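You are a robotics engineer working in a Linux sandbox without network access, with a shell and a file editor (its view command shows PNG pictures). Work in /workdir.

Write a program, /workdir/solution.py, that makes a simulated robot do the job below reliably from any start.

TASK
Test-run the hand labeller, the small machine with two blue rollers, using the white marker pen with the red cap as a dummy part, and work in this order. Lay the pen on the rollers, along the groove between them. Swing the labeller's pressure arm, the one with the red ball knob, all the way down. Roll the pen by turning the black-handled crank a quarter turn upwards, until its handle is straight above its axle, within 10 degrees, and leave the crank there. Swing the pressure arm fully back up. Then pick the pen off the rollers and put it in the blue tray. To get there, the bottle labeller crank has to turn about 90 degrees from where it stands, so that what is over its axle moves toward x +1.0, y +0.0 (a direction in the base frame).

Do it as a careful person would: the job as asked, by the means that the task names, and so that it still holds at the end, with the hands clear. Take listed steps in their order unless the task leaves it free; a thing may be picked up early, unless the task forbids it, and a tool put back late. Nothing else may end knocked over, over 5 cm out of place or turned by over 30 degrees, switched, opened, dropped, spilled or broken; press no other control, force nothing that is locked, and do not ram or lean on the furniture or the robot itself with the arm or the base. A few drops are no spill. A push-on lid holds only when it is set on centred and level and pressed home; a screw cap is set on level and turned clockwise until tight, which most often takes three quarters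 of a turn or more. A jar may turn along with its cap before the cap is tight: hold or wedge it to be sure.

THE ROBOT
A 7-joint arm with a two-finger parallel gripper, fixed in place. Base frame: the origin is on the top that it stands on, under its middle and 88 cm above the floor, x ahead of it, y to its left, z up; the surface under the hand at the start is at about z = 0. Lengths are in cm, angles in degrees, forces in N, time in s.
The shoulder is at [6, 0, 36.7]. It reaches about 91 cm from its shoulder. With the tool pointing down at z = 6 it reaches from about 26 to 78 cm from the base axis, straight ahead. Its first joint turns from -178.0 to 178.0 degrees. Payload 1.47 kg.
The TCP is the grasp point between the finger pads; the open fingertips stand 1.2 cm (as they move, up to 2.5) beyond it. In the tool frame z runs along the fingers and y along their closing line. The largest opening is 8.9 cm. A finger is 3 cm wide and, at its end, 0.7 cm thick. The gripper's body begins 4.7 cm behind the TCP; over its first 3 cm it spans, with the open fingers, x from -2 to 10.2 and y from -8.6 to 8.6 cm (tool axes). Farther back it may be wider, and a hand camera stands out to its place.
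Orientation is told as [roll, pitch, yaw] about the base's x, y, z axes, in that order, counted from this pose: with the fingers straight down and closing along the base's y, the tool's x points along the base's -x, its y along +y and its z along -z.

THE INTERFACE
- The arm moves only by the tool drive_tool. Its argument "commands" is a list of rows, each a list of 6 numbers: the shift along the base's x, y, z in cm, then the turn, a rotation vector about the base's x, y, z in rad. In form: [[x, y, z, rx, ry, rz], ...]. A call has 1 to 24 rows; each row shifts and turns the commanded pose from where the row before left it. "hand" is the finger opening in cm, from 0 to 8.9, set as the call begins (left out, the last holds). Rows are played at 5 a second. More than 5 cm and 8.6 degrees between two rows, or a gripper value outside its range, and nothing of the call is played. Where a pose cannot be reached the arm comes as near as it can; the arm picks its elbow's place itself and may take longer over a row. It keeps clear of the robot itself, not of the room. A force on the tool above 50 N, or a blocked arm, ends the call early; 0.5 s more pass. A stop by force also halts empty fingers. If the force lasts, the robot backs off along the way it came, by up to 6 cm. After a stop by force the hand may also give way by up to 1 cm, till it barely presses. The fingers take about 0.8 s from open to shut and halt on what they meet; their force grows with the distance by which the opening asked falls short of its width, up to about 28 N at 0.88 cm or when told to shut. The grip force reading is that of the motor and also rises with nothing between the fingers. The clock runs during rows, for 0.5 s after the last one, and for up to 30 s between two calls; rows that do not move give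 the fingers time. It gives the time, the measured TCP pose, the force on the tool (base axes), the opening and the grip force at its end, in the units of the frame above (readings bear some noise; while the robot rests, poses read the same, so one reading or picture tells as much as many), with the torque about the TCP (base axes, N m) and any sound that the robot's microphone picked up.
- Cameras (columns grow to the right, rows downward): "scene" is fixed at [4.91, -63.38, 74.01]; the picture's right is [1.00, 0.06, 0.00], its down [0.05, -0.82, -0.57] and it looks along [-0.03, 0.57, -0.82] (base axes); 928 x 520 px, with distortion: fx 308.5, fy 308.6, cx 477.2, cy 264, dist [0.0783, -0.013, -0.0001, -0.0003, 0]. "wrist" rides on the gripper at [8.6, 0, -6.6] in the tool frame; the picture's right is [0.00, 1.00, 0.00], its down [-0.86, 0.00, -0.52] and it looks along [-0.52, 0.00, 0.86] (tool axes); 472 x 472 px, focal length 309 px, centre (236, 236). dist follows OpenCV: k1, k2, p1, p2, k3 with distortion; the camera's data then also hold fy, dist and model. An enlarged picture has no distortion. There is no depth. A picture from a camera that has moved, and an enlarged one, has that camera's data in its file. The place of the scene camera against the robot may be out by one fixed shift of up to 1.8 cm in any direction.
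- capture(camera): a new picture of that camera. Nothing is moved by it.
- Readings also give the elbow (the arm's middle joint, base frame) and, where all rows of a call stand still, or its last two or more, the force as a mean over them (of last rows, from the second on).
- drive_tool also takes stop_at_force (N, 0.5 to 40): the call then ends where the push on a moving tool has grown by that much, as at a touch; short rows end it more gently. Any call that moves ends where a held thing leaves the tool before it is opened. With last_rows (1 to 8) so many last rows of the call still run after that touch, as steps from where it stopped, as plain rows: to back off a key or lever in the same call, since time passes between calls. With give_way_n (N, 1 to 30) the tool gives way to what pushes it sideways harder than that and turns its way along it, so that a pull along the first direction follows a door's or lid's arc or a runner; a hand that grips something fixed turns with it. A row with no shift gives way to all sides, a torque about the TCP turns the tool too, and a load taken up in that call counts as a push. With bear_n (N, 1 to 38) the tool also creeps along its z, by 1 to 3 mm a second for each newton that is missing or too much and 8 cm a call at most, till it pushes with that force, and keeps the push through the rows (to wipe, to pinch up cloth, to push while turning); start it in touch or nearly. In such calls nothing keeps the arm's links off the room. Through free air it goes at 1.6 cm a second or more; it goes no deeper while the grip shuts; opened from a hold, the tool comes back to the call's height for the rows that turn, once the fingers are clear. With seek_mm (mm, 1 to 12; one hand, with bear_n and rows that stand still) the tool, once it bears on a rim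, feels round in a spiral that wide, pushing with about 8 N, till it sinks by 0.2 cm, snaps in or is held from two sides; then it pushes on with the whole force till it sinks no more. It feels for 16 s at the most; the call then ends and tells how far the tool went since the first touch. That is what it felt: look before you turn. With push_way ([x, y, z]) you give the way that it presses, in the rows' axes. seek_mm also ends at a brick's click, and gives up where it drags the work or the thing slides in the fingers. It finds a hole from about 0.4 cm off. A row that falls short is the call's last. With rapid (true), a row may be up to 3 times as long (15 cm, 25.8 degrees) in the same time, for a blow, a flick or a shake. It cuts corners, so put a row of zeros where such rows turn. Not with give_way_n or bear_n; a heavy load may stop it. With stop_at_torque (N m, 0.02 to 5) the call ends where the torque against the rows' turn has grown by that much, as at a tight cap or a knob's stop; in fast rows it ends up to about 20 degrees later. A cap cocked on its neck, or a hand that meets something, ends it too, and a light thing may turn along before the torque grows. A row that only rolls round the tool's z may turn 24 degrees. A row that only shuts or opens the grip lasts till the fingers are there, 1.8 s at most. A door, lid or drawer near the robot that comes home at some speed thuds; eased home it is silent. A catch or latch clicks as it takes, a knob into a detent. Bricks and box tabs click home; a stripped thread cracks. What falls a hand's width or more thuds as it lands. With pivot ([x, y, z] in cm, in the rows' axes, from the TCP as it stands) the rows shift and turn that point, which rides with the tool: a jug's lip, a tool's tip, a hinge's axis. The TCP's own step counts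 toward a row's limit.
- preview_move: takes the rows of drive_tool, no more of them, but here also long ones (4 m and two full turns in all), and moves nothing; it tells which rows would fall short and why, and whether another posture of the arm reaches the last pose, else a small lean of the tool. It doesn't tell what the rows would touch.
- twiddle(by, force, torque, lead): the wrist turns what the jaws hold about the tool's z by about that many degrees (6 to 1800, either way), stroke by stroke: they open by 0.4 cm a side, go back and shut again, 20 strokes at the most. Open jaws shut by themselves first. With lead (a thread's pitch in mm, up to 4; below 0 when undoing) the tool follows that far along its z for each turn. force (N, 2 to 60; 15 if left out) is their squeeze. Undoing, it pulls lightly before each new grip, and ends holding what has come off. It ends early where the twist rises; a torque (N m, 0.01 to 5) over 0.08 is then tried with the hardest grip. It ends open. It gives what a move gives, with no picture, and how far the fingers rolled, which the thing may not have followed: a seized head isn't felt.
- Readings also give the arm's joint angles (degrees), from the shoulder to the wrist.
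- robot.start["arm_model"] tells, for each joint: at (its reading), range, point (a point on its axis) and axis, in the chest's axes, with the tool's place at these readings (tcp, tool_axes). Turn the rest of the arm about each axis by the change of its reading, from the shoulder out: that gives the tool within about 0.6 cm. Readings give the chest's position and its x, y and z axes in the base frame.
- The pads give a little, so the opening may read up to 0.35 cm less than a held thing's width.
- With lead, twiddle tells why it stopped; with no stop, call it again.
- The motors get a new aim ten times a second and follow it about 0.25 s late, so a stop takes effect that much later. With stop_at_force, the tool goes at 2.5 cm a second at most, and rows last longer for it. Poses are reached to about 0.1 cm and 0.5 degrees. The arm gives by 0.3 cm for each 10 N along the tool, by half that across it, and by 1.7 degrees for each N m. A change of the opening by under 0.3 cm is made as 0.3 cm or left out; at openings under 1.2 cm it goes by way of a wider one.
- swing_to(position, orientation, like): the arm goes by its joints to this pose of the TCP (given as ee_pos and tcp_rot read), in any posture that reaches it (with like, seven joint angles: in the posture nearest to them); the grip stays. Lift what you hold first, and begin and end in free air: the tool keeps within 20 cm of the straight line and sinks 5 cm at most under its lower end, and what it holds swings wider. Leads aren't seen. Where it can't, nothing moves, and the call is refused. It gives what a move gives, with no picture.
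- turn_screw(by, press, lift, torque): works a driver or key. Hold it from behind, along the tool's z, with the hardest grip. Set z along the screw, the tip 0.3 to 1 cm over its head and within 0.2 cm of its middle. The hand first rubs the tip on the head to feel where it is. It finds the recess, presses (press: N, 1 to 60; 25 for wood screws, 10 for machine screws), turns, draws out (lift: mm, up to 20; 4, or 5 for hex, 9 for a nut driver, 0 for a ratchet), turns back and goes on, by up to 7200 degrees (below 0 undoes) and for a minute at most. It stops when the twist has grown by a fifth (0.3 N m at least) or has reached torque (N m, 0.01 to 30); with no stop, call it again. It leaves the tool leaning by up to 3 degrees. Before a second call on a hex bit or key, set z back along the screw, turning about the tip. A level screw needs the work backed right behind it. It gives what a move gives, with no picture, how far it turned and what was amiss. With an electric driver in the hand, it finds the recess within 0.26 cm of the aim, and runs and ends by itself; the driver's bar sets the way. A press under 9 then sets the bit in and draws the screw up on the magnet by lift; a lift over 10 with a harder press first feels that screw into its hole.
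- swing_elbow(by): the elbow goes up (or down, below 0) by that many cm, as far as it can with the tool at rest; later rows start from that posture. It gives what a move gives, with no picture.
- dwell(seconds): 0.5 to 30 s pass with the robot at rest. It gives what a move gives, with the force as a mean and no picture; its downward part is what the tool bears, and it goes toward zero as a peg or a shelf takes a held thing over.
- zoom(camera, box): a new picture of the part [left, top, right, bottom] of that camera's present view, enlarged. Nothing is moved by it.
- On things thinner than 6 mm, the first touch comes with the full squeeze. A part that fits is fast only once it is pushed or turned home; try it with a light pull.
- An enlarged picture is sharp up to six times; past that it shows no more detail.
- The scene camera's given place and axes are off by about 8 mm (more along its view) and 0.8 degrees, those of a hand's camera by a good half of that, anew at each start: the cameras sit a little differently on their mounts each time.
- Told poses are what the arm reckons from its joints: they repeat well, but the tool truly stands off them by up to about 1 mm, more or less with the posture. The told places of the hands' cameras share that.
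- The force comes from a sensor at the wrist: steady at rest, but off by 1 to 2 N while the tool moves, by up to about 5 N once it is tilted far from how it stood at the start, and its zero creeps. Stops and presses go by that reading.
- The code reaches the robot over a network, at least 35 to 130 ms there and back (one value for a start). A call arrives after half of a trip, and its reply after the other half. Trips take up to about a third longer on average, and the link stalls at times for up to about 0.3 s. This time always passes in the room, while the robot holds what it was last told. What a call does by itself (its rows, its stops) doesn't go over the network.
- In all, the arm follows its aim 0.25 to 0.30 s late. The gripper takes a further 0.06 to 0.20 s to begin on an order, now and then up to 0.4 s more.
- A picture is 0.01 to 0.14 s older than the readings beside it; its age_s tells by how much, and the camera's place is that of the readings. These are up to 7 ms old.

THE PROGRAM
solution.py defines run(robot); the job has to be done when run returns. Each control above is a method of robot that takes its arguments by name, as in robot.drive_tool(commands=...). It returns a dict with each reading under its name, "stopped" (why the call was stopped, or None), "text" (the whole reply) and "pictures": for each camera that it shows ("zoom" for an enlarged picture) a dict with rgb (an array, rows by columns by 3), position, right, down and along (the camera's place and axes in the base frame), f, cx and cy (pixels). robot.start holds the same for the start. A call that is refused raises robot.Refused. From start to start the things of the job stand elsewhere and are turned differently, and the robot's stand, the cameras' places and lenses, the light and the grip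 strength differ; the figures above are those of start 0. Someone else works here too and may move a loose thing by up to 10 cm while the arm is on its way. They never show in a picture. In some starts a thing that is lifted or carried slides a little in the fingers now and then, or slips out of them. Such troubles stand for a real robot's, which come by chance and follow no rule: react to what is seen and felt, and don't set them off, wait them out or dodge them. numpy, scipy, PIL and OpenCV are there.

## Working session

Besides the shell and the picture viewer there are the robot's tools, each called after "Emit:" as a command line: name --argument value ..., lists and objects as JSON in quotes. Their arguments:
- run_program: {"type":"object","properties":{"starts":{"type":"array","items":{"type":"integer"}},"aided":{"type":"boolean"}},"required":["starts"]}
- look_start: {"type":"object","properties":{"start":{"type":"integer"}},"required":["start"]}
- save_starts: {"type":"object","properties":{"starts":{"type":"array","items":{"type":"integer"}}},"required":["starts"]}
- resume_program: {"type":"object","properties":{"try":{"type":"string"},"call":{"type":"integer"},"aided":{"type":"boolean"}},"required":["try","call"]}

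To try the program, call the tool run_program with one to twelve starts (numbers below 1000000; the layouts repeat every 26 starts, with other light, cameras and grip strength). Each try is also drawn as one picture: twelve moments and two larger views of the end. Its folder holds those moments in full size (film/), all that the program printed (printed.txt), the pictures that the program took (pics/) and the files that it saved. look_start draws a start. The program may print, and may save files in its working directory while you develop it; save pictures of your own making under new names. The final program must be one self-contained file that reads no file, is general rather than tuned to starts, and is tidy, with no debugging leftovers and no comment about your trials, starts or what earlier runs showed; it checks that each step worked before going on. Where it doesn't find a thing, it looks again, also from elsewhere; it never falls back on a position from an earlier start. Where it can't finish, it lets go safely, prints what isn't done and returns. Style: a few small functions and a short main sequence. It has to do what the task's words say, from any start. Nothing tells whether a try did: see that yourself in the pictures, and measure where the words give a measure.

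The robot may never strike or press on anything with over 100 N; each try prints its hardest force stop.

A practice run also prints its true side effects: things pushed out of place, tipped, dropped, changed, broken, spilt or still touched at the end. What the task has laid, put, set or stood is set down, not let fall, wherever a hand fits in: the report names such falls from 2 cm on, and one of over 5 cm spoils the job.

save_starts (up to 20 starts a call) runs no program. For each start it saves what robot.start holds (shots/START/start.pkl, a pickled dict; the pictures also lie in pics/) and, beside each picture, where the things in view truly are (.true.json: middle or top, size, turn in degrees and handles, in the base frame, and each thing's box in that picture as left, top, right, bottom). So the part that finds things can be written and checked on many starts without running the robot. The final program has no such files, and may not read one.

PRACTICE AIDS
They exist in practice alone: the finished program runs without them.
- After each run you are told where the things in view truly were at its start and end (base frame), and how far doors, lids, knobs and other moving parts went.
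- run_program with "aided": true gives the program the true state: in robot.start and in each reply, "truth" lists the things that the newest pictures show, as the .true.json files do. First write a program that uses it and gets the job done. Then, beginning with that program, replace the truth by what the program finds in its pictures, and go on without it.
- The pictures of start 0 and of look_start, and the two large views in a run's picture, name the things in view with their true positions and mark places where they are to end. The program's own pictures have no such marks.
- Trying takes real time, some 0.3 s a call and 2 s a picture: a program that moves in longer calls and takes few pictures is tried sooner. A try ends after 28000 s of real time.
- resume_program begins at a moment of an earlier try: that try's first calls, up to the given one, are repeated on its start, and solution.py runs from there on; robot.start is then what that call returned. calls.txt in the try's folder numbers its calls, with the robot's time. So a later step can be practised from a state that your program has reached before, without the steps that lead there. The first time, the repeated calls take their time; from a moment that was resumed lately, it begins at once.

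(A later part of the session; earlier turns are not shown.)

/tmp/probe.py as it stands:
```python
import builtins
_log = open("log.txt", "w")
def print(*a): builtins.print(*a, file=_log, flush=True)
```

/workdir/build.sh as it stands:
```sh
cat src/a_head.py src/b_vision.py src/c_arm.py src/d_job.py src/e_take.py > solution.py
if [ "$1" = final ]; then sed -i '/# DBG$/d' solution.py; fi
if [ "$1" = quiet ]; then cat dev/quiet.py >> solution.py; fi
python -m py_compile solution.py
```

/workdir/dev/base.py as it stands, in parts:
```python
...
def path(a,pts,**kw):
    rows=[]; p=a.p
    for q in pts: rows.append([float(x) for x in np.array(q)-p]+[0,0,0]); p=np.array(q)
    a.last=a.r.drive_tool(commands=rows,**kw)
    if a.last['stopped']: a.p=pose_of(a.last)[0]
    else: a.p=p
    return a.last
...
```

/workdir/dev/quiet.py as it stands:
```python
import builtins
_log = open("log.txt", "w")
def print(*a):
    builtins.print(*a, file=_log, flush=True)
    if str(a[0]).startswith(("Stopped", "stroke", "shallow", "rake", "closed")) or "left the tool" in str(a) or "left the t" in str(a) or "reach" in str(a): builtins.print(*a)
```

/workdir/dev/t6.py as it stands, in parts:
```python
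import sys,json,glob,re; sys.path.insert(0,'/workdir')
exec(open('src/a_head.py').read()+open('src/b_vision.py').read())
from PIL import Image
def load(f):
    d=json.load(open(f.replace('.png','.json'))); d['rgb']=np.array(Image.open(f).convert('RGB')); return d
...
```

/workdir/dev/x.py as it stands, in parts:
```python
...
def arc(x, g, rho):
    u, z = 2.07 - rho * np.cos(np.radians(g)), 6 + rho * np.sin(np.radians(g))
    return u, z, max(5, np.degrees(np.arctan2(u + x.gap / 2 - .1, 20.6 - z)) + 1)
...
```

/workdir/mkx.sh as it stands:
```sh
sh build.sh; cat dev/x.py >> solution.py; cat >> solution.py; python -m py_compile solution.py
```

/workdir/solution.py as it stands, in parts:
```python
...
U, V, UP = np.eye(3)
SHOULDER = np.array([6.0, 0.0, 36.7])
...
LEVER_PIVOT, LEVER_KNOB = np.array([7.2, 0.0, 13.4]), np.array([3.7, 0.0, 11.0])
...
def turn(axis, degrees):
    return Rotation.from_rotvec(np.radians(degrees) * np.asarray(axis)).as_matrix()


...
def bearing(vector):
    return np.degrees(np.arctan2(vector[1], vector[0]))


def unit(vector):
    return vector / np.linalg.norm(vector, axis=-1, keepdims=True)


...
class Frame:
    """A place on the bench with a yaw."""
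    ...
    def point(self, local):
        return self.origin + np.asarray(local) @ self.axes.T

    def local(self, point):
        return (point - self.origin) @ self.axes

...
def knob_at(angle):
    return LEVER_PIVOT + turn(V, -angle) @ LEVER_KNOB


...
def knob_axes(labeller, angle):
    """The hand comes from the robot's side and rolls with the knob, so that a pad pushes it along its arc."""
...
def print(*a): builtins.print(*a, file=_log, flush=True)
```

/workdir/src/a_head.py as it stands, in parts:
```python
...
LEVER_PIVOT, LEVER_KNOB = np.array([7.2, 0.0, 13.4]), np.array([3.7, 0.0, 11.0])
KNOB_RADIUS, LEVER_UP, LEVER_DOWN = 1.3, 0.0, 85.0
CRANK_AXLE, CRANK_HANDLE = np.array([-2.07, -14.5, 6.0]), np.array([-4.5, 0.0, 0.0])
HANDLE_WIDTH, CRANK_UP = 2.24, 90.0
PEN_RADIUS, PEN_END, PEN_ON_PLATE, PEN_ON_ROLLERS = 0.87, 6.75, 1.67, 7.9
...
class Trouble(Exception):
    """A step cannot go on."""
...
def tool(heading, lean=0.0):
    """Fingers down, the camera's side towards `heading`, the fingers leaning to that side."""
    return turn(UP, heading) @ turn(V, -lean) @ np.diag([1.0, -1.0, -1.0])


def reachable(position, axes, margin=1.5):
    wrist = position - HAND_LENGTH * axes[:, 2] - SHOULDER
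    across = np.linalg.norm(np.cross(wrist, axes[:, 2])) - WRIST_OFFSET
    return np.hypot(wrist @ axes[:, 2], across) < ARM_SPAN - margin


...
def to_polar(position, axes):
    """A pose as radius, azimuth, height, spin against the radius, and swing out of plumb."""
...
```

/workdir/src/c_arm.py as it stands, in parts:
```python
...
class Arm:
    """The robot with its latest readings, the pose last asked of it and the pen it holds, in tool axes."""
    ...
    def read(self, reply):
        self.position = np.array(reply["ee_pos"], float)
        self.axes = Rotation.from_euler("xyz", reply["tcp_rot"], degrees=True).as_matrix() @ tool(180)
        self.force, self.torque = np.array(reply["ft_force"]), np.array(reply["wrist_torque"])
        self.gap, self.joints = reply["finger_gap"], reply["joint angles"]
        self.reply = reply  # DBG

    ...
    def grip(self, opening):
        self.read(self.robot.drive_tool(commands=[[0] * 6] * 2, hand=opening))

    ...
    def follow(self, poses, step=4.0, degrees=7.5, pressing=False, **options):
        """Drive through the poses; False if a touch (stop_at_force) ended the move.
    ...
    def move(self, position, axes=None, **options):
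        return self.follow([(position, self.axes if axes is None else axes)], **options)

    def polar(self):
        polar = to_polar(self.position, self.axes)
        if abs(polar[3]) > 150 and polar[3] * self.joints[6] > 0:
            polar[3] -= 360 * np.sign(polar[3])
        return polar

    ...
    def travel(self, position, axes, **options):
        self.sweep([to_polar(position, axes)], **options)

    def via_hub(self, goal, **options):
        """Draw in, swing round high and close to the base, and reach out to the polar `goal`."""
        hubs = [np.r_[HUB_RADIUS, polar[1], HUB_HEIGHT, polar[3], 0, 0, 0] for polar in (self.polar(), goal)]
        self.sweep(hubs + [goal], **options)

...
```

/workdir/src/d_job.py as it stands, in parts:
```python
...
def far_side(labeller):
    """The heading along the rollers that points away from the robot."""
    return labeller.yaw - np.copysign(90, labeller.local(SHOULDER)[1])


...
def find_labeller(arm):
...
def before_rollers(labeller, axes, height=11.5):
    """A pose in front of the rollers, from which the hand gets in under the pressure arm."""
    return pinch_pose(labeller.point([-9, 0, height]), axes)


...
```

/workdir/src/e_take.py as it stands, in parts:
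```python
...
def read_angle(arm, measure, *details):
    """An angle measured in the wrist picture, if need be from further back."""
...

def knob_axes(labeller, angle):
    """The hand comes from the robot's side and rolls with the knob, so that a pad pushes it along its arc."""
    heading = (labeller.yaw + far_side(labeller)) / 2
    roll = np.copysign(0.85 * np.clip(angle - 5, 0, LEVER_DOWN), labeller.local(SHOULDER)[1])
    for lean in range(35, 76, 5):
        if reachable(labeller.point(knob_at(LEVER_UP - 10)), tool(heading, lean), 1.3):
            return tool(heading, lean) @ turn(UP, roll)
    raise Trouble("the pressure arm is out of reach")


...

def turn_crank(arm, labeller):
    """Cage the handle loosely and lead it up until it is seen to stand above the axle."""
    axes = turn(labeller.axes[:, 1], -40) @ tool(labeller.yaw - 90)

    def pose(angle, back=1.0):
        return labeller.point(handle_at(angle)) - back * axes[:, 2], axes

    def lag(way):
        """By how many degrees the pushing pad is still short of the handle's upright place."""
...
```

Emit:
run_program --starts '[102,123,68]'

```text
start 102: the program ran to its end; ended at 57 s after 36 calls; force stops 0; side effects: labeller arm is still touched; picture: runs/069_start102/film.png
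truly, at the start (base frame, cm): marker pen middle [40.1, 56.5, 0.9], turned -172.0 degrees; bottle labeller rollers top [57.0, 60.0, 6.7], turned -90.0 degrees; bottle labeller pressure arm middle [64.2, 60.0, 20.6], turned to -0.0 degrees (shut 0.0, open 85.0); bottle labeller crank middle [54.0, 56.2, 6.0], turned to 90.0 degrees (shut 0.0, open 360.0); catch tray middle [4.7, 34.7, 2.5], turned 48.0 degrees
truly, at the end (base frame, cm): marker pen middle [40.1, 56.5, 0.9], turned -172.0 degrees; bottle labeller rollers top [57.0, 60.0, 6.7], turned -90.0 degrees; bottle labeller pressure arm middle [58.1, 60.0, 17.2], turned to 57.5 degrees (shut 0.0, open 85.0); bottle labeller crank middle [54.0, 56.2, 6.0], turned to 90.0 degrees (shut 0.0, open 360.0); catch tray middle [4.7, 34.7, 2.5], turned 48.0 degrees; bottle labeller idle roller middle [59.1, 60.0, 6.0], turned to 0.0 degrees (shut 0.0, open 360.0); label roll middle [71.5, 60.0, 5.0], turned 144.0 degrees; bottle cap middle [28.0, 70.0, 9.3], turned -61.0 degrees; syrup filler stroke dial middle [70.5, 33.1, 9.0], turned to 90.0 degrees (shut 0.0, open 180.0); desiccant canister middle [36.0, 74.6, 1.0], turned 16.0 degrees; pill bottle middle [28.0, 70.0, 4.9], turned -61.0 degrees; pill bottle middle [20.0, 61.0, 4.9], turned -40.0 degrees; syrup filler lever middle [67.9, 17.1, 26.6], turned to -0.0 degrees (shut 0.0, open 60.0)
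truly, parts that move: bottle labeller pressure arm turns from 0 (shut) to 85 (open) degrees: -0 at the start, -0 to 85 on the way, 57.5 at the end; bottle labeller crank turns from 0 (shut) to 360 (open) degrees: 90 at the start, 90 to 90 on the way, 90 at the end; bottle labeller idle roller turns from 0 (shut) to 360 (open) degrees: 0 at the start, 0 to 0 on the way, 0 at the end; syrup filler stroke dial turns from 0 (shut) to 180 (open) degrees: 90 at the start, 90 to 90 on the way, 90 at the end; syrup filler lever turns from 0 (shut) to 60 (open) degrees: -0 at the start, -0 to -0 on the way, -0 at the end

start 123: the program ran to its end; ended at 65 s after 36 calls; force stops 0; side effects: labeller arm is still touched; picture: runs/069_start123/film.png
truly, at the start (base frame, cm): marker pen middle [55.8, -4.1, 0.9], turned 111.0 degrees; bottle labeller rollers top [68.6, 12.0, 6.7], turned -45.0 degrees; bottle labeller pressure arm middle [73.7, 17.1, 20.6], turned to -0.0 degrees (shut 0.0, open 85.0); bottle labeller crank middle [69.1, 7.3, 6.0], turned to 90.0 degrees (shut 0.0, open 360.0); catch tray middle [45.5, -48.4, 2.5], turned -104.0 degrees; vial crimper lever middle [49.6, 25.0, 30.0], turned to -0.0 degrees (shut 0.0, open 70.0); vial crimper ram middle [46.3, 30.8, 16.6], slid to -0.0 (shut 0.0, open 4.5); bottle cap middle [41.0, -1.4, 9.3], turned -16.0 degrees; bottle cap middle [29.0, -0.7, 9.3], turned -160.0 degrees; desiccant canister middle [37.0, 13.7, 1.0], turned -62.0 degrees; desiccant canister middle [40.3, 10.8, 1.0], turned -117.0 degrees; pill bottle middle [41.0, -1.4, 4.9], turned -16.0 degrees; pill bottle middle [29.0, -0.7, 4.9], turned -160.0 degrees; uncrimped vial middle [22.7, 15.9, 3.2], turned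 -114.0 degrees; desiccant canister middle [43.5, 7.5, 1.0], turned 61.0 degrees; uncrimped vial middle [17.9, 11.4, 3.2], turned -121.0 degrees
truly, at the end (base frame, cm): marker pen middle [55.8, -4.1, 0.9], turned 111.0 degrees; bottle labeller rollers top [68.6, 12.0, 6.7], turned -45.0 degrees; bottle labeller pressure arm middle [69.1, 12.6, 16.6], turned to 63.2 degrees (shut 0.0, open 85.0); bottle labeller crank middle [69.1, 7.3, 6.0], turned to 90.0 degrees (shut 0.0, open 360.0); catch tray middle [45.5, -48.4, 2.5], turned -104.0 degrees; bottle labeller idle roller middle [70.1, 13.5, 6.0], turned to 0.0 degrees (shut 0.0, open 360.0); label roll middle [78.8, 22.3, 5.0], turned -171.0 degrees; vial crimper lever middle [49.6, 25.0, 30.0], turned to -0.0 degrees (shut 0.0, open 70.0); vial crimper ram middle [46.3, 30.8, 16.6], slid to -0.0 (shut 0.0, open 4.5); bottle cap middle [41.0, -1.4, 9.3], turned -16.0 degrees; syrup filler stroke dial middle [97.2, 2.6, 9.0], turned to 90.0 degrees (shut 0.0, open 180.0); pill bottle middle [41.0, -1.4, 4.9], turned -16.0 degrees; desiccant canister middle [40.3, 10.8, 1.0], turned -117.0 degrees; desiccant canister middle [37.0, 13.7, 1.0], turned -62.0 degrees; pill bottle middle [41.7, -13.4, 4.9], turned 5.0 degrees; bottle cap middle [29.0, -0.7, 9.3], turned -160.0 degrees
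truly, parts that move: bottle labeller pressure arm turns from 0 (shut) to 85 (open) degrees: -0 at the start, -0 to 85 on the way, 63.2 at the end; bottle labeller crank turns from 0 (shut) to 360 (open) degrees: 90 at the start, 90 to 90 on the way, 90 at the end; vial crimper lever turns from 0 (shut) to 70 (open) degrees: -0 at the start, -0 to -0 on the way, -0 at the end; vial crimper ram slides from 0 (shut) to 45 (open) mm: -0 at the start, -0 to -0 on the way, -0 at the end; bottle labeller idle roller turns from 0 (shut) to 360 (open) degrees: 0 at the start, 0 to 0 on the way, 0 at the end; syrup filler stroke dial turns from 0 (shut) to 180 (open) degrees: 90 at the start, 90 to 90 on the way, 90 at the end; syrup filler lever turns from 0 (shut) to 60 (open) degrees: -0 at the start, -0 to -0 on the way, -0 at the end

start 68: the program ran to its end; ended at 77 s after 44 calls; force stops 0; side effects: labeller arm is still touched; picture: runs/069_start68/film.png
truly, at the start (base frame, cm): marker pen middle [63.4, 15.4, 0.9], turned 27.0 degrees; bottle labeller rollers top [82.7, 2.1, 6.7], turned -135.0 degrees; bottle labeller pressure arm middle [87.8, -3.0, 20.6], turned to -0.0 degrees (shut 0.0, open 85.0); bottle labeller crank middle [77.9, 1.6, 6.0], turned to 90.0 degrees (shut 0.0, open 360.0); catch tray middle [28.4, 12.9, 2.5], turned 166.0 degrees; thickness gauge plunger middle [40.5, -39.1, 24.4], slid to 4.99 (shut 0.0, open 5.0); syrup filler lever middle [60.1, -35.9, 26.6], turned to -0.0 degrees (shut 0.0, open 60.0); thickness gauge data key middle [39.1, -37.6, 15.3], slid to -0.0 (shut 0.0, open 0.3); sample tablet middle [33.4, -23.5, 0.8], turned -135.0 degrees; sample tablet middle [31.8, -21.9, 0.8],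 turned -135.0 degrees; sample tablet middle [30.3, -20.4, 0.8], turned -135.0 degrees; sample dish middle [31.8, -21.9, 0.7], turned -135.0 degrees; syrup filler stroke dial middle [73.2, -26.5, 9.0], turned to 90.0 degrees (shut 0.0, open 180.0)
truly, at the end (base frame, cm): marker pen middle [63.4, 15.4, 0.9], turned 27.0 degrees; bottle labeller rollers top [82.7, 2.1, 6.7], turned -135.0 degrees; bottle labeller pressure arm middle [82.8, 2.1, 14.2], turned to 83.5 degrees (shut 0.0, open 85.0); bottle labeller crank middle [77.9, 1.6, 6.0], turned to 90.0 degrees (shut 0.0, open 360.0); catch tray middle [28.4, 12.9, 2.5], turned 166.0 degrees; bottle labeller idle roller middle [84.2, 0.7, 6.0], turned to 0.0 degrees (shut 0.0, open 360.0); label roll middle [93.0, -8.1, 5.0], turned 99.0 degrees; vial crimper lever middle [95.7, 21.1, 30.0], turned to -0.0 degrees (shut 0.0, open 70.0); desiccant canister middle [78.2, 27.3, 1.0], turned -29.0 degrees; bottle cap middle [69.3, 29.7, 9.3], turned -106.0 degrees; vial crimper ram middle [101.5, 24.4, 16.6], slid to -0.0 (shut 0.0, open 4.5); pill bottle middle [69.3, 29.7, 4.9], turned -106.0 degrees; desiccant canister middle [81.4, 30.5, 1.0], turned 153.0 degrees; desiccant canister middle [84.4, 33.7, 1.0], turned -152.0 degrees; pill bottle middle [57.3, 29.0, 4.9], turned -85.0 degrees; bottle cap middle [70.0, 41.7, 9.3], turned 110.0 degrees
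truly, parts that move: bottle labeller pressure arm turns from 0 (shut) to 85 (open) degrees: -0 at the start, -0 to 85 on the way, 83.5 at the end; bottle labeller crank turns from 0 (shut) to 360 (open) degrees: 90 at the start, 90 to 90 on the way, 90 at the end; thickness gauge plunger slides from 0 (shut) to 50 (open) mm: 49.9 at the start, 49.9 to 49.9 on the way, 49.9 at the end; syrup filler lever turns from 0 (shut) to 60 (open) degrees: -0 at the start, -0 to -0 on the way, -0 at the end; thickness gauge data key slides from 0 (shut) to 3 (open) mm: -0 at the start, -0 to -0 on the way, -0 at the end; syrup filler stroke dial turns from 0 (shut) to 180 (open) degrees: 90 at the start, 90 to 90 on the way, 90 at the end; bottle labeller idle roller turns from 0 (shut) to 360 (open) degrees: 0 at the start, 0 to 0 on the way, 0 at the end; vial crimper lever turns from 0 (shut) to 70 (open) degrees: -0 at the start, -0 to -0 on the way, -0 at the end
```

```bash
cd /workdir && grep -h "@@\|stop:\|knob" runs/069_*/log.txt | cut -c1-200
```

```text
knob grip 2.55 [ 2.1 -3.2  0.7] 28.2 [32.8, 66.0, 16.3, 55.8, -43.0, 5.6, 27.5]
knob end 85.2 2.55 [ -1.  -10.5  34. ] [85.1, 70.9, -61.7, 86.3, -45.0, -32.3, 21.8]
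@@ [57.06, 59.96, 0.39] [0.23, -0.14, 0.62, 0.26, -0.02, 0.07] 45.0 [ 0.58  0.58 -0.57]
@@ [ -4.7 -12.9  -8.4  -7.2] at 84.9 rad -0.05 v -0.06 | Ft -19.8 Fr 3.0 Fv -3.5 | gap 2.55 [75.6, 61.5, -46.6, 82.6, -59.1, -24.0, 29.9] 51.2 
@@ [ -6.  -15.7 -10.3  -9.2] at 77.4 rad 0.09 v -0.10 | Ft -25.0 Fr 2.4 Fv -6.2 | gap 2.55 [75.4, 60.6, -47.0, 82.8, -58.0, -24.5, 29.8] 52.6 
@@ [ -5.8 -14.3  -9.1 -10. ] at 70.5 rad 0.21 v -0.23 | Ft -24.3 Fr 3.7 Fv -9.9 | gap 2.55 [73.3, 58.0, -43.5, 82.9, -58.5, -21.7, 32.6] 53.9 
@@ [ -6.5 -14.5  -8.5 -10.5] at 64.0 rad 0.21 v -0.17 | Ft -24.6 Fr 1.2 Fv -8.5 | gap 2.55 [67.6, 55.0, -35.9, 81.4, -61.4, -18.6, 35.1] 55.3 
@@ [ -7.  -14.7  -7.5 -11.8] at 58.0 rad 0.21 v -0.12 | Ft -25.5 Fr 0.5 Fv -9.7 | gap 2.55 [60.8, 52.5, -26.0, 80.0, -63.5, -13.9, 35.6] 56.6 
knob grip 2.57 [-0.2 -0.3  0.1] 27.4 [-4.9, 40.7, 27.3, 88.4, -55.8, 29.1, 55.1]
knob end 86.1 2.57 [ 2.  5. 32.] [11.6, 28.2, -11.0, 115.0, -86.5, -4.0, 163.4]
@@ [68.56, 12.07, 44.78] [-0.61, -0.06, -0.0, 0.1, -0.35, -0.1] 52.6 [ 0.57 -0.   -0.82]
@@ [  2.8 -13.8   4.1 -12.6] at 84.3 rad 0.07 v 0.09 | Ft -23.1 Fr 1.1 Fv 2.0 | gap 2.57 [-3.2, 25.9, 7.9, 118.3, -64.1, 6.5, 127.5] 59.0 
@@ [  3.6 -14.7   5.  -14.8] at 78.4 rad 0.16 v 0.14 | Ft -25.8 Fr 2.8 Fv 3.7 | gap 2.57 [-2.4, 24.9, 7.0, 118.2, -65.8, 5.6, 128.0] 60.4 
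@@ [  3.4 -13.4   4.9 -15.1] at 72.0 rad 0.28 v 0.26 | Ft -25.5 Fr 3.8 Fv 6.1 | gap 2.57 [-4.7, 24.2, 10.4, 117.9, -62.9, 6.9, 119.9] 61.8 
@@ [  3.7 -11.9   5.3 -15. ] at 67.0 rad 0.34 v 0.35 | Ft -25.5 Fr 5.7 Fv 7.3 | gap 2.57 [-7.3, 24.0, 14.5, 117.2, -58.6, 9.7, 110.5] 63.2 
@@ [  5.  -10.2   6.4 -14.6] at 63.1 rad 0.41 v 0.44 | Ft -26.3 Fr 9.0 Fv 7.4 | gap 2.57 [-7.8, 23.8, 15.8, 116.6, -58.4, 10.5, 105.8] 64.6 
knob grip 2.55 [-0.8 -0.4 -0.7] 22.1 [-16.1, 62.5, 20.8, 57.3, -28.4, 18.6, 9.9]
   stop: stopped in row 24: the arm was blocked (hand  [82.34  1.2  24.08] [-1.1 -0.5 -1. ]
knob grip 2.55 [-3.3  1.4 -1. ] 21.8 [-12.2, 46.9, 13.5, 84.3, -46.0, 6.7, -0.7]
knob end 86.5 2.52 [ 2.4 -8.6 27.6] [9.2, 49.4, -16.4, 87.3, -67.9, -9.5, 3.8]
@@ [82.78, 2.17, 314.75] [0.77, -0.03, 0.11, -0.23, 0.27, -0.01] 63.9 [ 0.71 -0.   -0.71]
@@ [ -4.5 -15.5  -2.3 -12.6] at 85.5 rad -0.07 v -0.12 | Ft -21.3 Fr 2.4 Fv -3.0 | gap 2.52 [-4.2, 47.0, 3.2, 89.4, -61.2, 0.2, -3.8] 70.3 
@@ [ 0.1 -1.   0.2 -1. ] at 84.8 rad -0.08 v -0.11 | Ft -1.3 Fr 0.4 Fv -1.2 | gap 2.55 [-5.0, 46.9, 4.4, 89.5, -59.9, 0.9, -4.9] 72.2 stopped in row 4: the arm was blocked (hand on something outside);
@@ [ -5.7 -15.8  -3.1 -12.6] at 84.7 rad -0.08 v -0.11 | Ft -22.0 Fr 2.3 Fv -1.0 | gap 2.55 [-5.1, 46.9, 4.5, 89.5, -59.8, 0.9, -5.1] 73.7 
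@@ [-0.2 -2.4  0.1 -2. ] at 84.3 rad -0.07 v -0.12 | Ft -3.1 Fr -0.1 Fv -1.1 | gap 2.55 [-4.4, 46.8, 3.5, 89.6, -59.7, 0.0, -4.4] 75.5 stopped in row 4: the arm was blocked (hand on something outside)
@@ [ -5.7 -16.6  -3.1 -13.2] at 84.2 rad -0.08 v -0.12 | Ft -23.1 Fr 1.8 Fv -1.2 | gap 2.55 [-5.0, 46.7, 4.3, 89.6, -59.2, 0.8, -5.2] 76.9 
```

```bash
cd /workdir && sh build.sh final && cat > dev/load.py <<E
import sys; sys.path.insert(0, '.')
from solution import *
Rq = lambda w, x, y, z: Rotation.from_quat([x, y, z, w]).as_matrix()
LINKS = [((6, 0, 36.7), np.eye(3), (0, 2.9, -1.2), 2.382), ((0, 0, 0), Rq(1, -1, 0, 0), (0, -12.856, 1.735), 1.869),
 ((0, -29.3, 0), Rq(1, 1, 0, 0), (4.66, -2.463, -.768), 1.638), ((5.25, 0, 0), Rq(1, 1, 0, 0), (7.047, -11.575, 1.2), 1.727),
 ((7.75, -34.25, 0), Rq(1, 1, 0, 0), (0, 1.6, -2.6), 1.32), ((0, 0, 0), Rq(1, 1, 0, 0), (6.469, 3.278, 2.141), 1.325),
 ((7.6, 9.7, 0), Rq(1, -1, 0, 0), (0, 0, 4), 1.15)]
LIM = np.array([50, 50, 30, 30, 30, 20, 20]) - 0.7
def fk(q):
    p, R = np.zeros(3), np.eye(3); P, A, C = [], [], []
    for (o, r, c, m), a in zip(LINKS, q):
        p = p + R @ o; R = R @ r @ turn(UP, a); P.append(p); A.append(R[:, 2]); C.append(p + R @ c)
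    return np.array(P), np.array(A), np.array(C), p + R @ [0, 0, 15.0], R @ turn(UP, 180)
def gravity(q):
    P, A, C, *_ = fk(q); m = np.array([l[3] for l in LINKS])
    return np.array([np.cross(C[i:] - P[i], 9.81 * m[i:, None] * UP).sum(0) @ A[i] for i in range(7)]) / 100
def jac(q):
    P, A, _, t, _ = fk(q); return np.cross(A, t - P) / 100
def ik(pos, axes, j3, seed):
    def res(x):
        q = np.insert(x, 2, j3); *_, t, R = fk(q)
        return np.r_[t - pos, 20 * Rotation.from_matrix(R @ axes.T).as_rotvec()]
    r = least_squares(res, np.delete(seed, 2)); return np.insert(r.x, 2, j3), r.cost
def capacity(q, t):
    g, k = gravity(q), jac(q) @ t
    c = (LIM * np.sign(k) - g) / k
    return c.min(), c.argmin() + 1
STANDS = {'A': Frame(57, -40, 0), '19': Frame(68.6, 12, 45), '16': Frame(82.7, 2.1, -45), '24': Frame(57, 60, 0)}
def tangent(L, a): return L.axes @ np.cross(V, unit(knob_at(a) - LEVER_PIVOT))
if __name__ == '__main__':
    q = [-28.9, 27.8, -9.1, 122.4, 14.2, -3.7, 58.7]; print(fk(q)[3], fk(q)[4][:, 2], fk(q)[0][3], gravity(q).round(1))
    print(fk([-76.2, -13.1, 4.1, 109.3, 0.9, 83.8, 107.8])[3:])
    print(gravity([-5.0, 46.7, 4.3, 89.6, -59.2, 0.8, -5.2]).round(1), gravity([-22.0, 25.3, -16.3, 117.7, 4.4, 6.3, 50.2]).round(1))
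    for name, L in STANDS.items():
        print(name, 'lean', np.degrees(np.arccos(-knob_axes(L, 0)[2, 2])).round())
        for j3 in (-80, -60, -40, -20, 0, 20, 40, 60, 80):
            out = []; q = np.array([bearing(L.origin - SHOULDER) - j3 * .6, 35, j3, 100, 0, 10, 0.])
            for a in (85, 70, 55, 30):
                ax = knob_axes(L, a); q, c = ik(L.point(knob_at(a)), ax, j3, q)
                out.append('%4.0f J%d' % capacity(q, tangent(L, a)) + ('!' if c > .01 else ' '))
                if a == 85: q0 = q
            print('  ', j3, *out, q0.round(), 'elbow', L.local(fk(q0)[0][3]).round())
E
python dev/load.py
```

```text
[ 66.54570808 -44.20849128  81.882019  ] [ 0.78721484 -0.59857969  0.1483076 ] [21.57658096 -9.54717954 60.20051038] [  0.  -29.2  -1.5  15.6  -0.2  -1.7  -0. ]
(array([ 20.60461484, -42.16239715,  76.72692843]), array([[ 0.97958805, -0.05515699,  0.19330016],
       [ 0.07177492, -0.80225412, -0.59265225],
       [ 0.18776477,  0.59442917, -0.78191966]]))
[  0.  -33.7   1.7  14.7   1.   -2.    0. ] [  0.  -28.5  -2.1  16.1   0.1  -2.1  -0. ]
A lean 35.0
   -80   38 J3    50 J2    52 J2    68 J4  [  5.  71. -80.  81. -78. -55.  10.] elbow [-23.  37.  46.]
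   -60   44 J4    39 J4    39 J4    51 J4  [ -3.  51. -60.  80. -94. -36.   8.] elbow [-27.  34.  53.]
   -40   35 J4  -inf J7    33 J4    44 J4  [ -16.   41.  -40.   83. -116.  -24.   19.] elbow [-30.  31.  56.]
   -20   31 J4!   27 J4    26 J4    33 J4  [-27.  30. -20.  60. -45.  -9. -61.] elbow [-35.  30.  60.]
   0   31 J4!   29 J4  -inf J7    37 J4  [ -34.   29.    0.   59.   41.   -8. -143.] elbow [-35.  30.  60.]
   20   34 J4    31 J4    32 J4    44 J4  [-65.  31.  20.  66. -78.   7. -42.] elbow [-41.  23.  59.]
   40   39 J4    37 J4    39 J4    50 J3  [-81.  37.  40.  67. -88.  17. -39.] elbow [-44.  20.  58.]
   60   31 J3    31 J3    32 J3    38 J3  [-96.  49.  60.  67. -98.  31. -40.] elbow [-49.  16.  54.]
   80   27 J3    29 J3    34 J3    62 J3  [ -81.   72.   80.   82.   73.  -62. -222.] elbow [-42.  13.  45.]
19 lean 35.0
   -80   36 J3    54 J3    56 J4    68 J4  [ 57.  69. -80.  77. -80. -52.  14.] elbow [-25.  36.  46.]
   -60   42 J4    38 J4    38 J4    50 J4  [ 49.  49. -60.  77. -97. -33.  13.] elbow [-29.  33.  54.]
   -40   34 J4    32 J4    32 J4    43 J4  [  36.   39.  -40.   81. -123.  -22.   30.] elbow [-32.  29.  57.]
   -20   30 J4!   27 J4    26 J4    32 J4  [ 26.  28. -20.  55. -24.  -6. -76.] elbow [-36.  28.  60.]
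   0   31 J4    28 J4    28 J4    35 J4  [  3.  27.   0.  63. -71.   2. -39.] elbow [-39.  24.  60.]
   20   33 J4    30 J4    30 J4    41 J4  [-15.  29.  20.  64. -82.  10. -33.] elbow [-42.  21.  60.]
   40   38 J4    35 J4    36 J4    53 J4  [-32.  34.  40.  65. -91.  19. -32.] elbow [-45.  17.  59.]
   60   34 J3    34 J3    35 J3    41 J3  [-47.  46.  60.  64. -99.  33. -33.] elbow [-49.  13.  55.]
   80   17 J3    19 J3    21 J3    31 J3  [ -58.   71.   80.   62. -112.   57.  -41.] elbow [-54.   7.  45.]
16 lean 45.0
   -80   14 J3    16 J3    19 J3    37 J3  [ 57.  87. -80.  91. 119.  45.  64.] elbow [-54. -26.  37.]
   -60   20 J3    21 J3    23 J3    35 J3  [ 49.  69. -60.  93. 106.  28.  55.] elbow [-50. -27.  45.]
   -40   32 J2    32 J3    33 J3    41 J3  [ 38.  57. -40.  94.  94.  14.  51.] elbow [-46. -29.  49.]
   -20   25 J2    27 J2    33 J2    52 J3  [ 26.  51. -20.  94.  78.   2.  54.] elbow [-42. -32.  51.]
   0   22 J2!   23 J2    28 J2    43 J4  [ 9. 48.  0. 87. 41. -9. 77.] elbow [-38. -35.  53.]
   20   18 J2    19 J2    22 J2!   46 J2! [ -1.  59.  20. 120. 128. -24. -24.] elbow [-34. -35.  48.]
   40   19 J2    20 J2    21 J2!   46 J2! [-10.  62.  40. 115.  99. -32.  -8.] elbow [-32. -37.  47.]
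   60   21 J2    21 J2    22 J2!   46 J2! [-18.  70.  60. 115.  82. -42.  -8.] elbow [-30. -39.  44.]
   80   22 J2    22 J2    22 J2!   46 J2! [-21.  82.  80. 117.  67. -53. -14.] elbow [-28. -39.  40.]
24 lean 55.0
   -80   15 J3    16 J3    20 J3    41 J3  [104.  93. -80.  95. 131.  34.  62.] elbow [-53. -30.  34.]
   -60   20 J3    21 J3    23 J3    37 J3  [ 97.  75. -60.  99. 125.  19.  45.] elbow [-50. -31.  42.]
   -40   25 J2    26 J2    27 J2    49 J2! [ 75.  60. -40.  92. -39. -23. 180.] elbow [-40. -35.  48.]
   -20   22 J2    24 J2    28 J2    57 J2! [ 67.  55. -20.  87.  -5. -20. 135.] elbow [-39. -36.  50.]
   0   20 J2    22 J2    26 J2    50 J4! [ 57.  54.   0.  89.  29. -21.  92.] elbow [-37. -37.  50.]
   20   19 J2    21 J2  -inf J7    45 J2! [ 47.  57.  20.  96.  51. -26.  58.] elbow [-34. -39.  49.]
   40   20 J2    21 J2    24 J2    44 J2! [ 37.  63.  40. 102.  57. -34.  36.] elbow [-31. -41.  46.]
   60   22 J2    23 J2    25 J2    44 J2! [ 29.  73.  60. 106.  54. -44.  19.] elbow [-28. -42.  43.]
   80   23 J2    23 J2    25 J2    44 J2! [ 25.  86.  80. 110.  46. -53.   3.] elbow [-27. -43.  38.]/workdir/dev/load.py:26: RuntimeWarning: divide by zero encountered in divide
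  c = (LIM * np.sign(k) - g) / k
```

```bash
cd /workdir && python - <<E
from dev.sub import sub
sub('dev/load.py', ("zip(LINKS, q):", "zip(LINKS, np.r_[q[:3], 180 - q[3], q[4:]]):"), ("R @ turn(UP, 180)", "R"), ("(LIM * np.sign(k) - g) / k", "(LIM * np.sign(k + 1e-9) - g) / (k + 1e-9)"),("0, 10, 0.])", "0, 10, 60.])"))
E
python dev/load.py
```

```text
[ 53.26711006 -40.10131468  18.29738482] [ 0.39670706 -0.39511959 -0.82855538] [21.57658096 -9.54717954 60.20051038] [  0.  -26.6  -2.   13.2  -0.1  -2.5   0. ]
(array([ 19.01235045, -38.84641565,  45.70564864]), array([[-9.99998084e-01,  1.81629685e-03, -7.30009643e-04],
       [ 1.81604527e-03,  9.99998291e-01,  3.45141206e-04],
       [ 7.30635275e-04,  3.43814814e-04, -9.99999674e-01]]))
[  0.  -33.8   1.7  14.8   1.   -2.   -0. ] [  0.  -26.5  -2.8  14.4   0.2  -2.5  -0. ]
A lean 35.0
   -80   19 J3    25 J3    39 J3    44 J4  [ 29.  75. -80. 115. 108.  50.  16.] elbow [-23.  49.  43.]
   -60   40 J4    32 J4    30 J4    33 J4  [ 18.  51. -60. 113.  95.  26.  10.] elbow [-27.  43.  53.]
   -40   32 J4    28 J4    26 J4    31 J4  [  4.  38. -40. 113.  83.  11.  11.] elbow [-30.  38.  57.]
   -20   30 J4    27 J4    26 J4    33 J4  [-13.  32. -20. 116.  65.   0.  21.] elbow [-32.  34.  59.]
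   0   31 J4!   29 J4    28 J4    37 J4  [-34.  29.   0. 121.  41.  -8.  37.] elbow [-35.  30.  60.]
   20   34 J4    31 J4    32 J4    44 J4  [-65.  31.  20. 114. -78.   7. 138.] elbow [-41.  23.  59.]
   40   39 J4    37 J4    39 J4    50 J3  [-81.  37.  40. 113. -88.  17. 141.] elbow [-44.  20.  58.]
   60   31 J3    31 J3    32 J3    38 J3  [-96.  49.  60. 113. -98.  31. 140.] elbow [-49.  16.  54.]
   80   27 J3    29 J3    34 J3    62 J3  [-81.  72.  80.  98.  73. -62. -42.] elbow [-42.  13.  45.]
19 lean 35.0
   -80   36 J3    54 J3    56 J4    68 J4  [ 57.  69. -80. 103. -80. -52. 194.] elbow [-25.  36.  46.]
   -60   41 J4    32 J4    30 J4    33 J4  [ 70.  50. -60. 115.  93.  23.  16.] elbow [-29.  42.  54.]
   -40   33 J4    28 J4    26 J4    31 J4  [ 55.  37. -40. 116.  80.   8.  18.] elbow [-32.  36.  58.]
   -20   30 J4!   27 J4    26 J4    32 J4  [ 26.  28. -20. 125. -24.  -6. 104.] elbow [-36.  28.  60.]
   0   31 J4    28 J4    28 J4    35 J4  [  3.  27.   0. 117. -71.   2. 141.] elbow [-39.  24.  60.]
   20   33 J4    30 J4    30 J4    41 J4  [-15.  29.  20. 116. -82.  10. 147.] elbow [-42.  21.  60.]
   40   38 J4    35 J4    36 J4    53 J4  [-32.  34.  40. 115. -91.  19. 148.] elbow [-45.  17.  59.]
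   60   46 J3    44 J3    46 J3    65 J3  [-25.  52.  60. 103.  85. -46. -28.] elbow [-40.  14.  53.]
   80   17 J3    19 J3    21 J3    31 J3  [ -58.   71.   80.  118. -112.   57.  139.] elbow [-54.   7.  45.]
16 lean 45.0
   -80   25 J2    25 J2    23 J2!   53 J2! [ 31.  81. -80.  64. -73. -49.  68.] elbow [-41. -29.  41.]
   -60   24 J2    24 J2    23 J2!   52 J2! [ 27.  69. -60.  66. -89. -37.  64.] elbow [-40. -30.  45.]
   -40   21 J2    21 J2    23 J2!   50 J2! [  20.   61.  -40.   63. -112.  -27.   71.] elbow [-38. -32.  47.]
   -20   22 J2!   25 J2!   31 J2!   52 J3  [ 12.  49. -20.  89. -63. -12.   4.] elbow [-37. -35.  52.]
   0   21 J2    23 J2    28 J2    43 J4  [ -3.  48.   0.  88. -68.  -2.  -2.] elbow [-34. -39.  52.]
   20   23 J2    25 J2    25 J4    34 J4  [-17.  50.  20.  86. -87.   8.   6.] elbow [-31. -42.  52.]
   40   28 J2    27 J4    27 J4    32 J4  [-30.  56.  40.  86. -99.  19.   5.] elbow [-28. -45.  50.]
   60   36 J2    36 J4    33 J4    37 J4  [ -41.   67.   60.   88. -110.   33.   -1.] elbow [-25. -49.  46.]
   80   18 J3    24 J3    38 J3    49 J4  [ -48.   86.   80.   90. -123.   50.  -10.] elbow [-23. -52.  38.]
24 lean 55.0
   -80   28 J3    30 J2    32 J2    52 J2! [ 85.  83. -80.  75. -55. -41.  55.] elbow [-43. -31.  39.]
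   -60   28 J2    29 J2    31 J2    51 J2! [ 82.  70. -60.  81. -56. -30.  34.] elbow [-42. -33.  44.]
   -40   25 J2    26 J2    27 J2    49 J2! [ 75.  60. -40.  88. -39. -23.   0.] elbow [-40. -35.  48.]
   -20   19 J2!   21 J2    26 J2    57 J2! [  64.   58.  -20.   63. -158.   -7.  108.] elbow [-37. -36.  48.]
   0   19 J2    21 J2    25 J2    46 J4  [  48.   53.    0.   74. -126.    3.   60.] elbow [-33. -40.  50.]
   20   20 J2    22 J2    26 J4    35 J4  [  34.   54.   20.   78. -123.   12.   43.] elbow [-30. -44.  50.]
   40   25 J2    27 J2    27 J4    33 J4  [  21.   59.   40.   82. -125.   22.   30.] elbow [-27. -47.  48.]
   60   33 J2    34 J2    34 J4    37 J4  [   9.   71.   60.   85. -131.   34.   17.] elbow [-24. -51.  44.]
   80   17 J3    22 J3    35 J3    49 J4  [   1.   90.   80.   88. -141.   48.    1.] elbow [-22. -54.  36.]
```

```bash
cd /workdir && python - <<'E'
import re
s = open('src/e_take.py').read()
a, b = s.index('def knob_axes'), s.index('def turn_crank')
new = '''def knob_roll(labeller, angle):
    return np.copysign(0.85 * np.clip(angle - 5, 0, LEVER_DOWN), labeller.local(SHOULDER)[1])


def knob_pose(labeller, angle, back=0.0):
    """The hand comes from the robot's side and rolls with the knob, so that a pad pushes it along its arc."""
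    heading = (labeller.yaw + far_side(labeller)) / 2
    for lean in range(35, 76, 5):
        if reachable(labeller.point(knob_at(LEVER_UP - 10)), tool(heading, lean), 1.3):
            axes = tool(heading, lean) @ turn(UP, knob_roll(labeller, angle))
            return labeller.point(knob_at(angle)) - axes @ (KNOB_IN_PADS + back * UP), axes
    raise Trouble("the pressure arm is out of reach")


def push_knob(arm, labeller, goal, way):
    """Lead the gripped knob to its stop with an aim that runs ahead of it; False if it stalls before."""
    def short():
        spoke = labeller.local(arm.position + arm.axes @ KNOB_IN_PADS) - LEVER_PIVOT
        return way * (goal - bearing(spoke[[0, 2]]) + bearing(LEVER_KNOB[[0, 2]]))

    lag, most = 0.0, 26.0
    while short() > -0.5 and lag < most - 2 and arm.gap > 1.5 * KNOB_RADIUS:
        beyond = min(lag + 3, most - short())
        with suppress(Trouble):
            arm.move(*knob_pose(labeller, goal + way * beyond), step=0.5, pressing=True)
        lag = short() + beyond
        print("  leg", round(short(), 1), round(lag, 1), arm.gap, (arm.force @ labeller.axes).round(1), arm.joints)  # DBG
    arm.move(arm.position, arm.aim[1], step=0.5, pressing=True)
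    return lag < most - 2


def swing_lever(arm, labeller, start, goal):
    """Take the knob and swing the pressure arm on to its stop, until it is seen to be there."""
    way, angle, clear = np.sign(goal - start), start, labeller.point([-12, 0, 31])
    arm.travel(clear, knob_pose(labeller, angle)[1], hand=5.5)
    arm.move(*knob_pose(labeller, angle, 8))
    for _ in range(7):
        angle = read_angle(arm, lever_angle, labeller)
        if way * (goal - angle) < 3:
            arm.move(clear)
            return
        if stalled:
            pass
        arm.follow([knob_pose(labeller, angle, 8), knob_pose(labeller, angle)], step=1.5)
        arm.grip(0)
        print("knob grip", arm.gap, arm.force, arm.reply["finger_force"], arm.reply["joint angles"])  # DBG
        stalled = not push_knob(arm, labeller, goal, way)
        arm.grip(5.5)
        arm.move(arm.position - 8 * arm.axes[:, 2], step=2.5)
    raise Trouble("the pressure arm is not at its stop")


'''
new = new.replace('''        if stalled:
            pass
''', '''        if stalled:
            arm.move(labeller.point([-16, 0, 34]), knob_pose(labeller, angle)[1])
            arm.brace(knob_roll(labeller, angle))
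''').replace('''    way, angle, clear = np.sign(goal - start), start, labeller.point([-12, 0, 31])
    arm.travel(clear, knob_pose(labeller, angle)[1], hand=5.5)
    arm.move(*knob_pose(labeller, angle, 8))
''', '''    way, clear, stalled = np.sign(goal - start), labeller.point([-12, 0, 31]), False
    arm.travel(clear, knob_pose(labeller, start)[1], hand=5.5)
    arm.move(*knob_pose(labeller, start, 8))
''')
open('src/e_take.py', 'w').write(s[:a] + new + s[b:])
from dev.sub import sub
sub('src/a_head.py', ("KNOB_RADIUS, LEVER_UP, LEVER_DOWN = 1.3, 0.0, 85.0\n", "KNOB_RADIUS, LEVER_UP, LEVER_DOWN = 1.3, 0.0, 85.0\nKNOB_IN_PADS = np.array([-0.3, 0.0, 0.4])\n"))
sub('src/c_arm.py', ("    def polar(self):", '''    def brace(self, roll):
        """Put the elbow out to the side, where the motors have more strength left for lifting."""
        orientation = Rotation.from_matrix(self.axes @ tool(180).T).as_euler("xyz", degrees=True)
        like = [bearing(self.position - SHOULDER) - 50, 55, 60, 100, -100, 28, 75 + roll]
        print("brace", self.joints)  # DBG
        with suppress(self.robot.Refused):
            self.read(self.robot.swing_to(position=self.position.tolist(), orientation=orientation.tolist(), like=like))
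        print("braced", self.joints, self.reply["text"][-150:])  # DBG

    def polar(self):'''))
E
(cat <<E
def run(robot):
    a0 = Arm(robot); L0 = find_labeller(a0)
    swing_lever(a0, L0, 0, 85)
    turn_crank(a0, L0)
    swing_lever(a0, L0, 85, 0)
    a0.via_hub(to_polar(*before_rollers(L0, tool(far_side(L0), 20), 22)))
    print('end', a0.joints)
E
cat /tmp/probe.py) | sh mkx.sh
```

```text
(no output)
```

Emit:
run_program --starts '[68,3]'

```text
start 68: the program ran to its end; ended at 138 s after 70 calls; force stops 0; side effects: none; picture: runs/070_start68/film.png
truly, at the start (base frame, cm): marker pen middle [63.4, 15.4, 0.9], turned 27.0 degrees; bottle labeller rollers top [82.7, 2.1, 6.7], turned -135.0 degrees; bottle labeller pressure arm middle [87.8, -3.0, 20.6], turned to -0.0 degrees (shut 0.0, open 85.0); bottle labeller crank middle [77.9, 1.6, 6.0], turned to 90.0 degrees (shut 0.0, open 360.0); catch tray middle [28.4, 12.9, 2.5], turned 166.0 degrees; thickness gauge plunger middle [40.5, -39.1, 24.4], slid to 4.99 (shut 0.0, open 5.0); syrup filler lever middle [60.1, -35.9, 26.6], turned to -0.0 degrees (shut 0.0, open 60.0); thickness gauge data key middle [39.1, -37.6, 15.3], slid to -0.0 (shut 0.0, open 0.3); sample tablet middle [33.4, -23.5, 0.8], turned -135.0 degrees; sample tablet middle [31.8, -21.9, 0.8], turned -135.0 degrees; sample tablet middle [30.3, -20.4, 0.8], turned -135.0 degrees; sample dish middle [31.8, -21.9, 0.7], turned -135.0 degrees; syrup filler stroke dial middle [73.2, -26.5, 9.0], turned to 90.0 degrees (shut 0.0, open 180.0)
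truly, at the end (base frame, cm): marker pen middle [63.4, 15.4, 0.9], turned 27.0 degrees; bottle labeller rollers top [82.7, 2.1, 6.7], turned -135.0 degrees; bottle labeller pressure arm middle [87.6, -2.7, 20.6], turned to 2.6 degrees (shut 0.0, open 85.0); bottle labeller crank middle [78.6, 1.0, 6.9], turned to 179.6 degrees (shut 0.0, open 360.0); catch tray middle [28.4, 12.9, 2.5], turned 166.0 degrees; bottle labeller idle roller middle [84.2, 0.7, 6.0], turned to 0.0 degrees (shut 0.0, open 360.0); vial crimper lever middle [95.7, 21.1, 30.0], turned to -0.0 degrees (shut 0.0, open 70.0); bottle cap middle [69.3, 29.7, 9.3], turned -106.0 degrees; desiccant canister middle [78.2, 27.3, 1.0], turned -29.0 degrees; label roll middle [93.0, -8.1, 5.0], turned 99.0 degrees; pill bottle middle [69.3, 29.7, 4.9], turned -106.0 degrees; vial crimper ram middle [101.5, 24.4, 16.6], slid to -0.0 (shut 0.0, open 4.5); desiccant canister middle [81.4, 30.5, 1.0], turned 153.0 degrees; pill bottle middle [57.3, 29.0, 4.9], turned -85.0 degrees; desiccant canister middle [84.4, 33.7, 1.0], turned -152.0 degrees; bottle cap middle [70.0, 41.7, 9.3], turned 110.0 degrees
truly, parts that move: bottle labeller pressure arm turns from 0 (shut) to 85 (open) degrees: -0 at the start, -0 to 84.8 on the way, 2.6 at the end; bottle labeller crank turns from 0 (shut) to 360 (open) degrees: 90 at the start, 90 to 179.6 on the way, 179.6 at the end; thickness gauge plunger slides from 0 (shut) to 50 (open) mm: 49.9 at the start, 49.9 to 49.9 on the way, 49.9 at the end; syrup filler lever turns from 0 (shut) to 60 (open) degrees: -0 at the start, -0 to -0 on the way, -0 at the end; thickness gauge data key slides from 0 (shut) to 3 (open) mm: -0 at the start, -0 to -0 on the way, -0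 at the end; syrup filler stroke dial turns from 0 (shut) to 180 (open) degrees: 90 at the start, 90 to 90 on the way, 90 at the end; bottle labeller idle roller turns from 0 (shut) to 360 (open) degrees: 0 at the start, 0 to 0 on the way, 0 at the end; vial crimper lever turns from 0 (shut) to 70 (open) degrees: -0 at the start, -0 to -0 on the way, -0 at the end

start 3: the program ran to its end; ended at 117 s after 63 calls; force stops 0; side effects: none; picture: runs/070_start3/film.png
truly, at the start (base frame, cm): marker pen middle [31.1, -41.4, 0.9], turned -59.0 degrees; bottle labeller rollers top [57.0, -40.0, 6.7], turned -90.0 degrees; bottle labeller pressure arm middle [64.2, -40.0, 20.6], turned to -0.0 degrees (shut 0.0, open 85.0); bottle labeller crank middle [54.0, -43.8, 6.0], turned to 90.0 degrees (shut 0.0, open 360.0); catch tray middle [24.4, -73.8, 2.5], turned -93.0 degrees; vial crimper lever middle [52.8, -17.4, 30.0], turned to -0.0 degrees (shut 0.0, open 70.0); bottle cap middle [28.0, -30.0, 9.3], turned -61.0 degrees; bottle cap middle [20.0, -21.0, 9.3], turned 155.0 degrees; pill bottle middle [28.0, -30.0, 4.9], turned -61.0 degrees; vial crimper ram middle [54.5, -11.0, 16.6], slid to -0.0 (shut 0.0, open 4.5); pill bottle middle [20.0, -39.0, 4.9], turned -40.0 degrees; desiccant canister middle [36.0, -25.4, 1.0], turned 16.0 degrees; pill bottle middle [20.0, -21.0, 4.9], turned 155.0 degrees; desiccant canister middle [36.1, -20.9, 1.0], turned -162.0 degrees; desiccant canister middle [35.8, -16.5, 1.0], turned -107.0 degrees; bottle labeller idle roller middle [59.1, -40.0, 6.0], turned to 0.0 degrees (shut 0.0, open 360.0)
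truly, at the end (base frame, cm): marker pen middle [31.1, -41.4, 0.9], turned -59.0 degrees; bottle labeller rollers top [57.0, -40.0, 6.7], turned -90.0 degrees; bottle labeller pressure arm middle [64.0, -40.0, 20.6], turned to 1.4 degrees (shut 0.0, open 85.0); bottle labeller crank middle [54.9, -43.8, 6.9], turned to 182.1 degrees (shut 0.0, open 360.0); catch tray middle [24.4, -73.8, 2.5], turned -93.0 degrees; bottle labeller idle roller middle [59.1, -40.0, 6.0], turned to 0.0 degrees (shut 0.0, open 360.0); vial crimper lever middle [52.8, -17.4, 30.0], turned to -0.0 degrees (shut 0.0, open 70.0); bottle cap middle [28.0, -30.0, 9.3], turned -61.0 degrees; desiccant canister middle [36.0, -25.4, 1.0], turned 16.0 degrees; pill bottle middle [28.0, -30.0, 4.9], turned -61.0 degrees; vial crimper ram middle [54.5, -11.0, 16.6], slid to -0.0 (shut 0.0, open 4.5); label roll middle [71.5, -40.0, 5.0], turned 144.0 degrees; desiccant canister middle [36.1, -20.9, 1.0], turned -162.0 degrees; pill bottle middle [20.0, -39.0, 4.9], turned -40.0 degrees; desiccant canister middle [35.8, -16.5, 1.0], turned -107.0 degrees; syrup filler stroke dial middle [70.5, -66.9, 9.0], turned to 90.0 degrees (shut 0.0, open 180.0)
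truly, parts that move: bottle labeller pressure arm turns from 0 (shut) to 85 (open) degrees: -0 at the start, -0 to 85 on the way, 1.4 at the end; bottle labeller crank turns from 0 (shut) to 360 (open) degrees: 90 at the start, 90 to 182.1 on the way, 182.1 at the end; vial crimper lever turns from 0 (shut) to 70 (open) degrees: -0 at the start, -0 to -0 on the way, -0 at the end; vial crimper ram slides from 0 (shut) to 45 (open) mm: -0 at the start, -0 to -0 on the way, -0 at the end; bottle labeller idle roller turns from 0 (shut) to 360 (open) degrees: 0 at the start, 0 to 0 on the way, 0 at the end; syrup filler stroke dial turns from 0 (shut) to 180 (open) degrees: 90 at the start, 90 to 90 on the way, 90 at the end; syrup filler lever turns from 0 (shut) to 60 (open) degrees: -0 at the start, -0 to -0 on the way, -0 at the end
```

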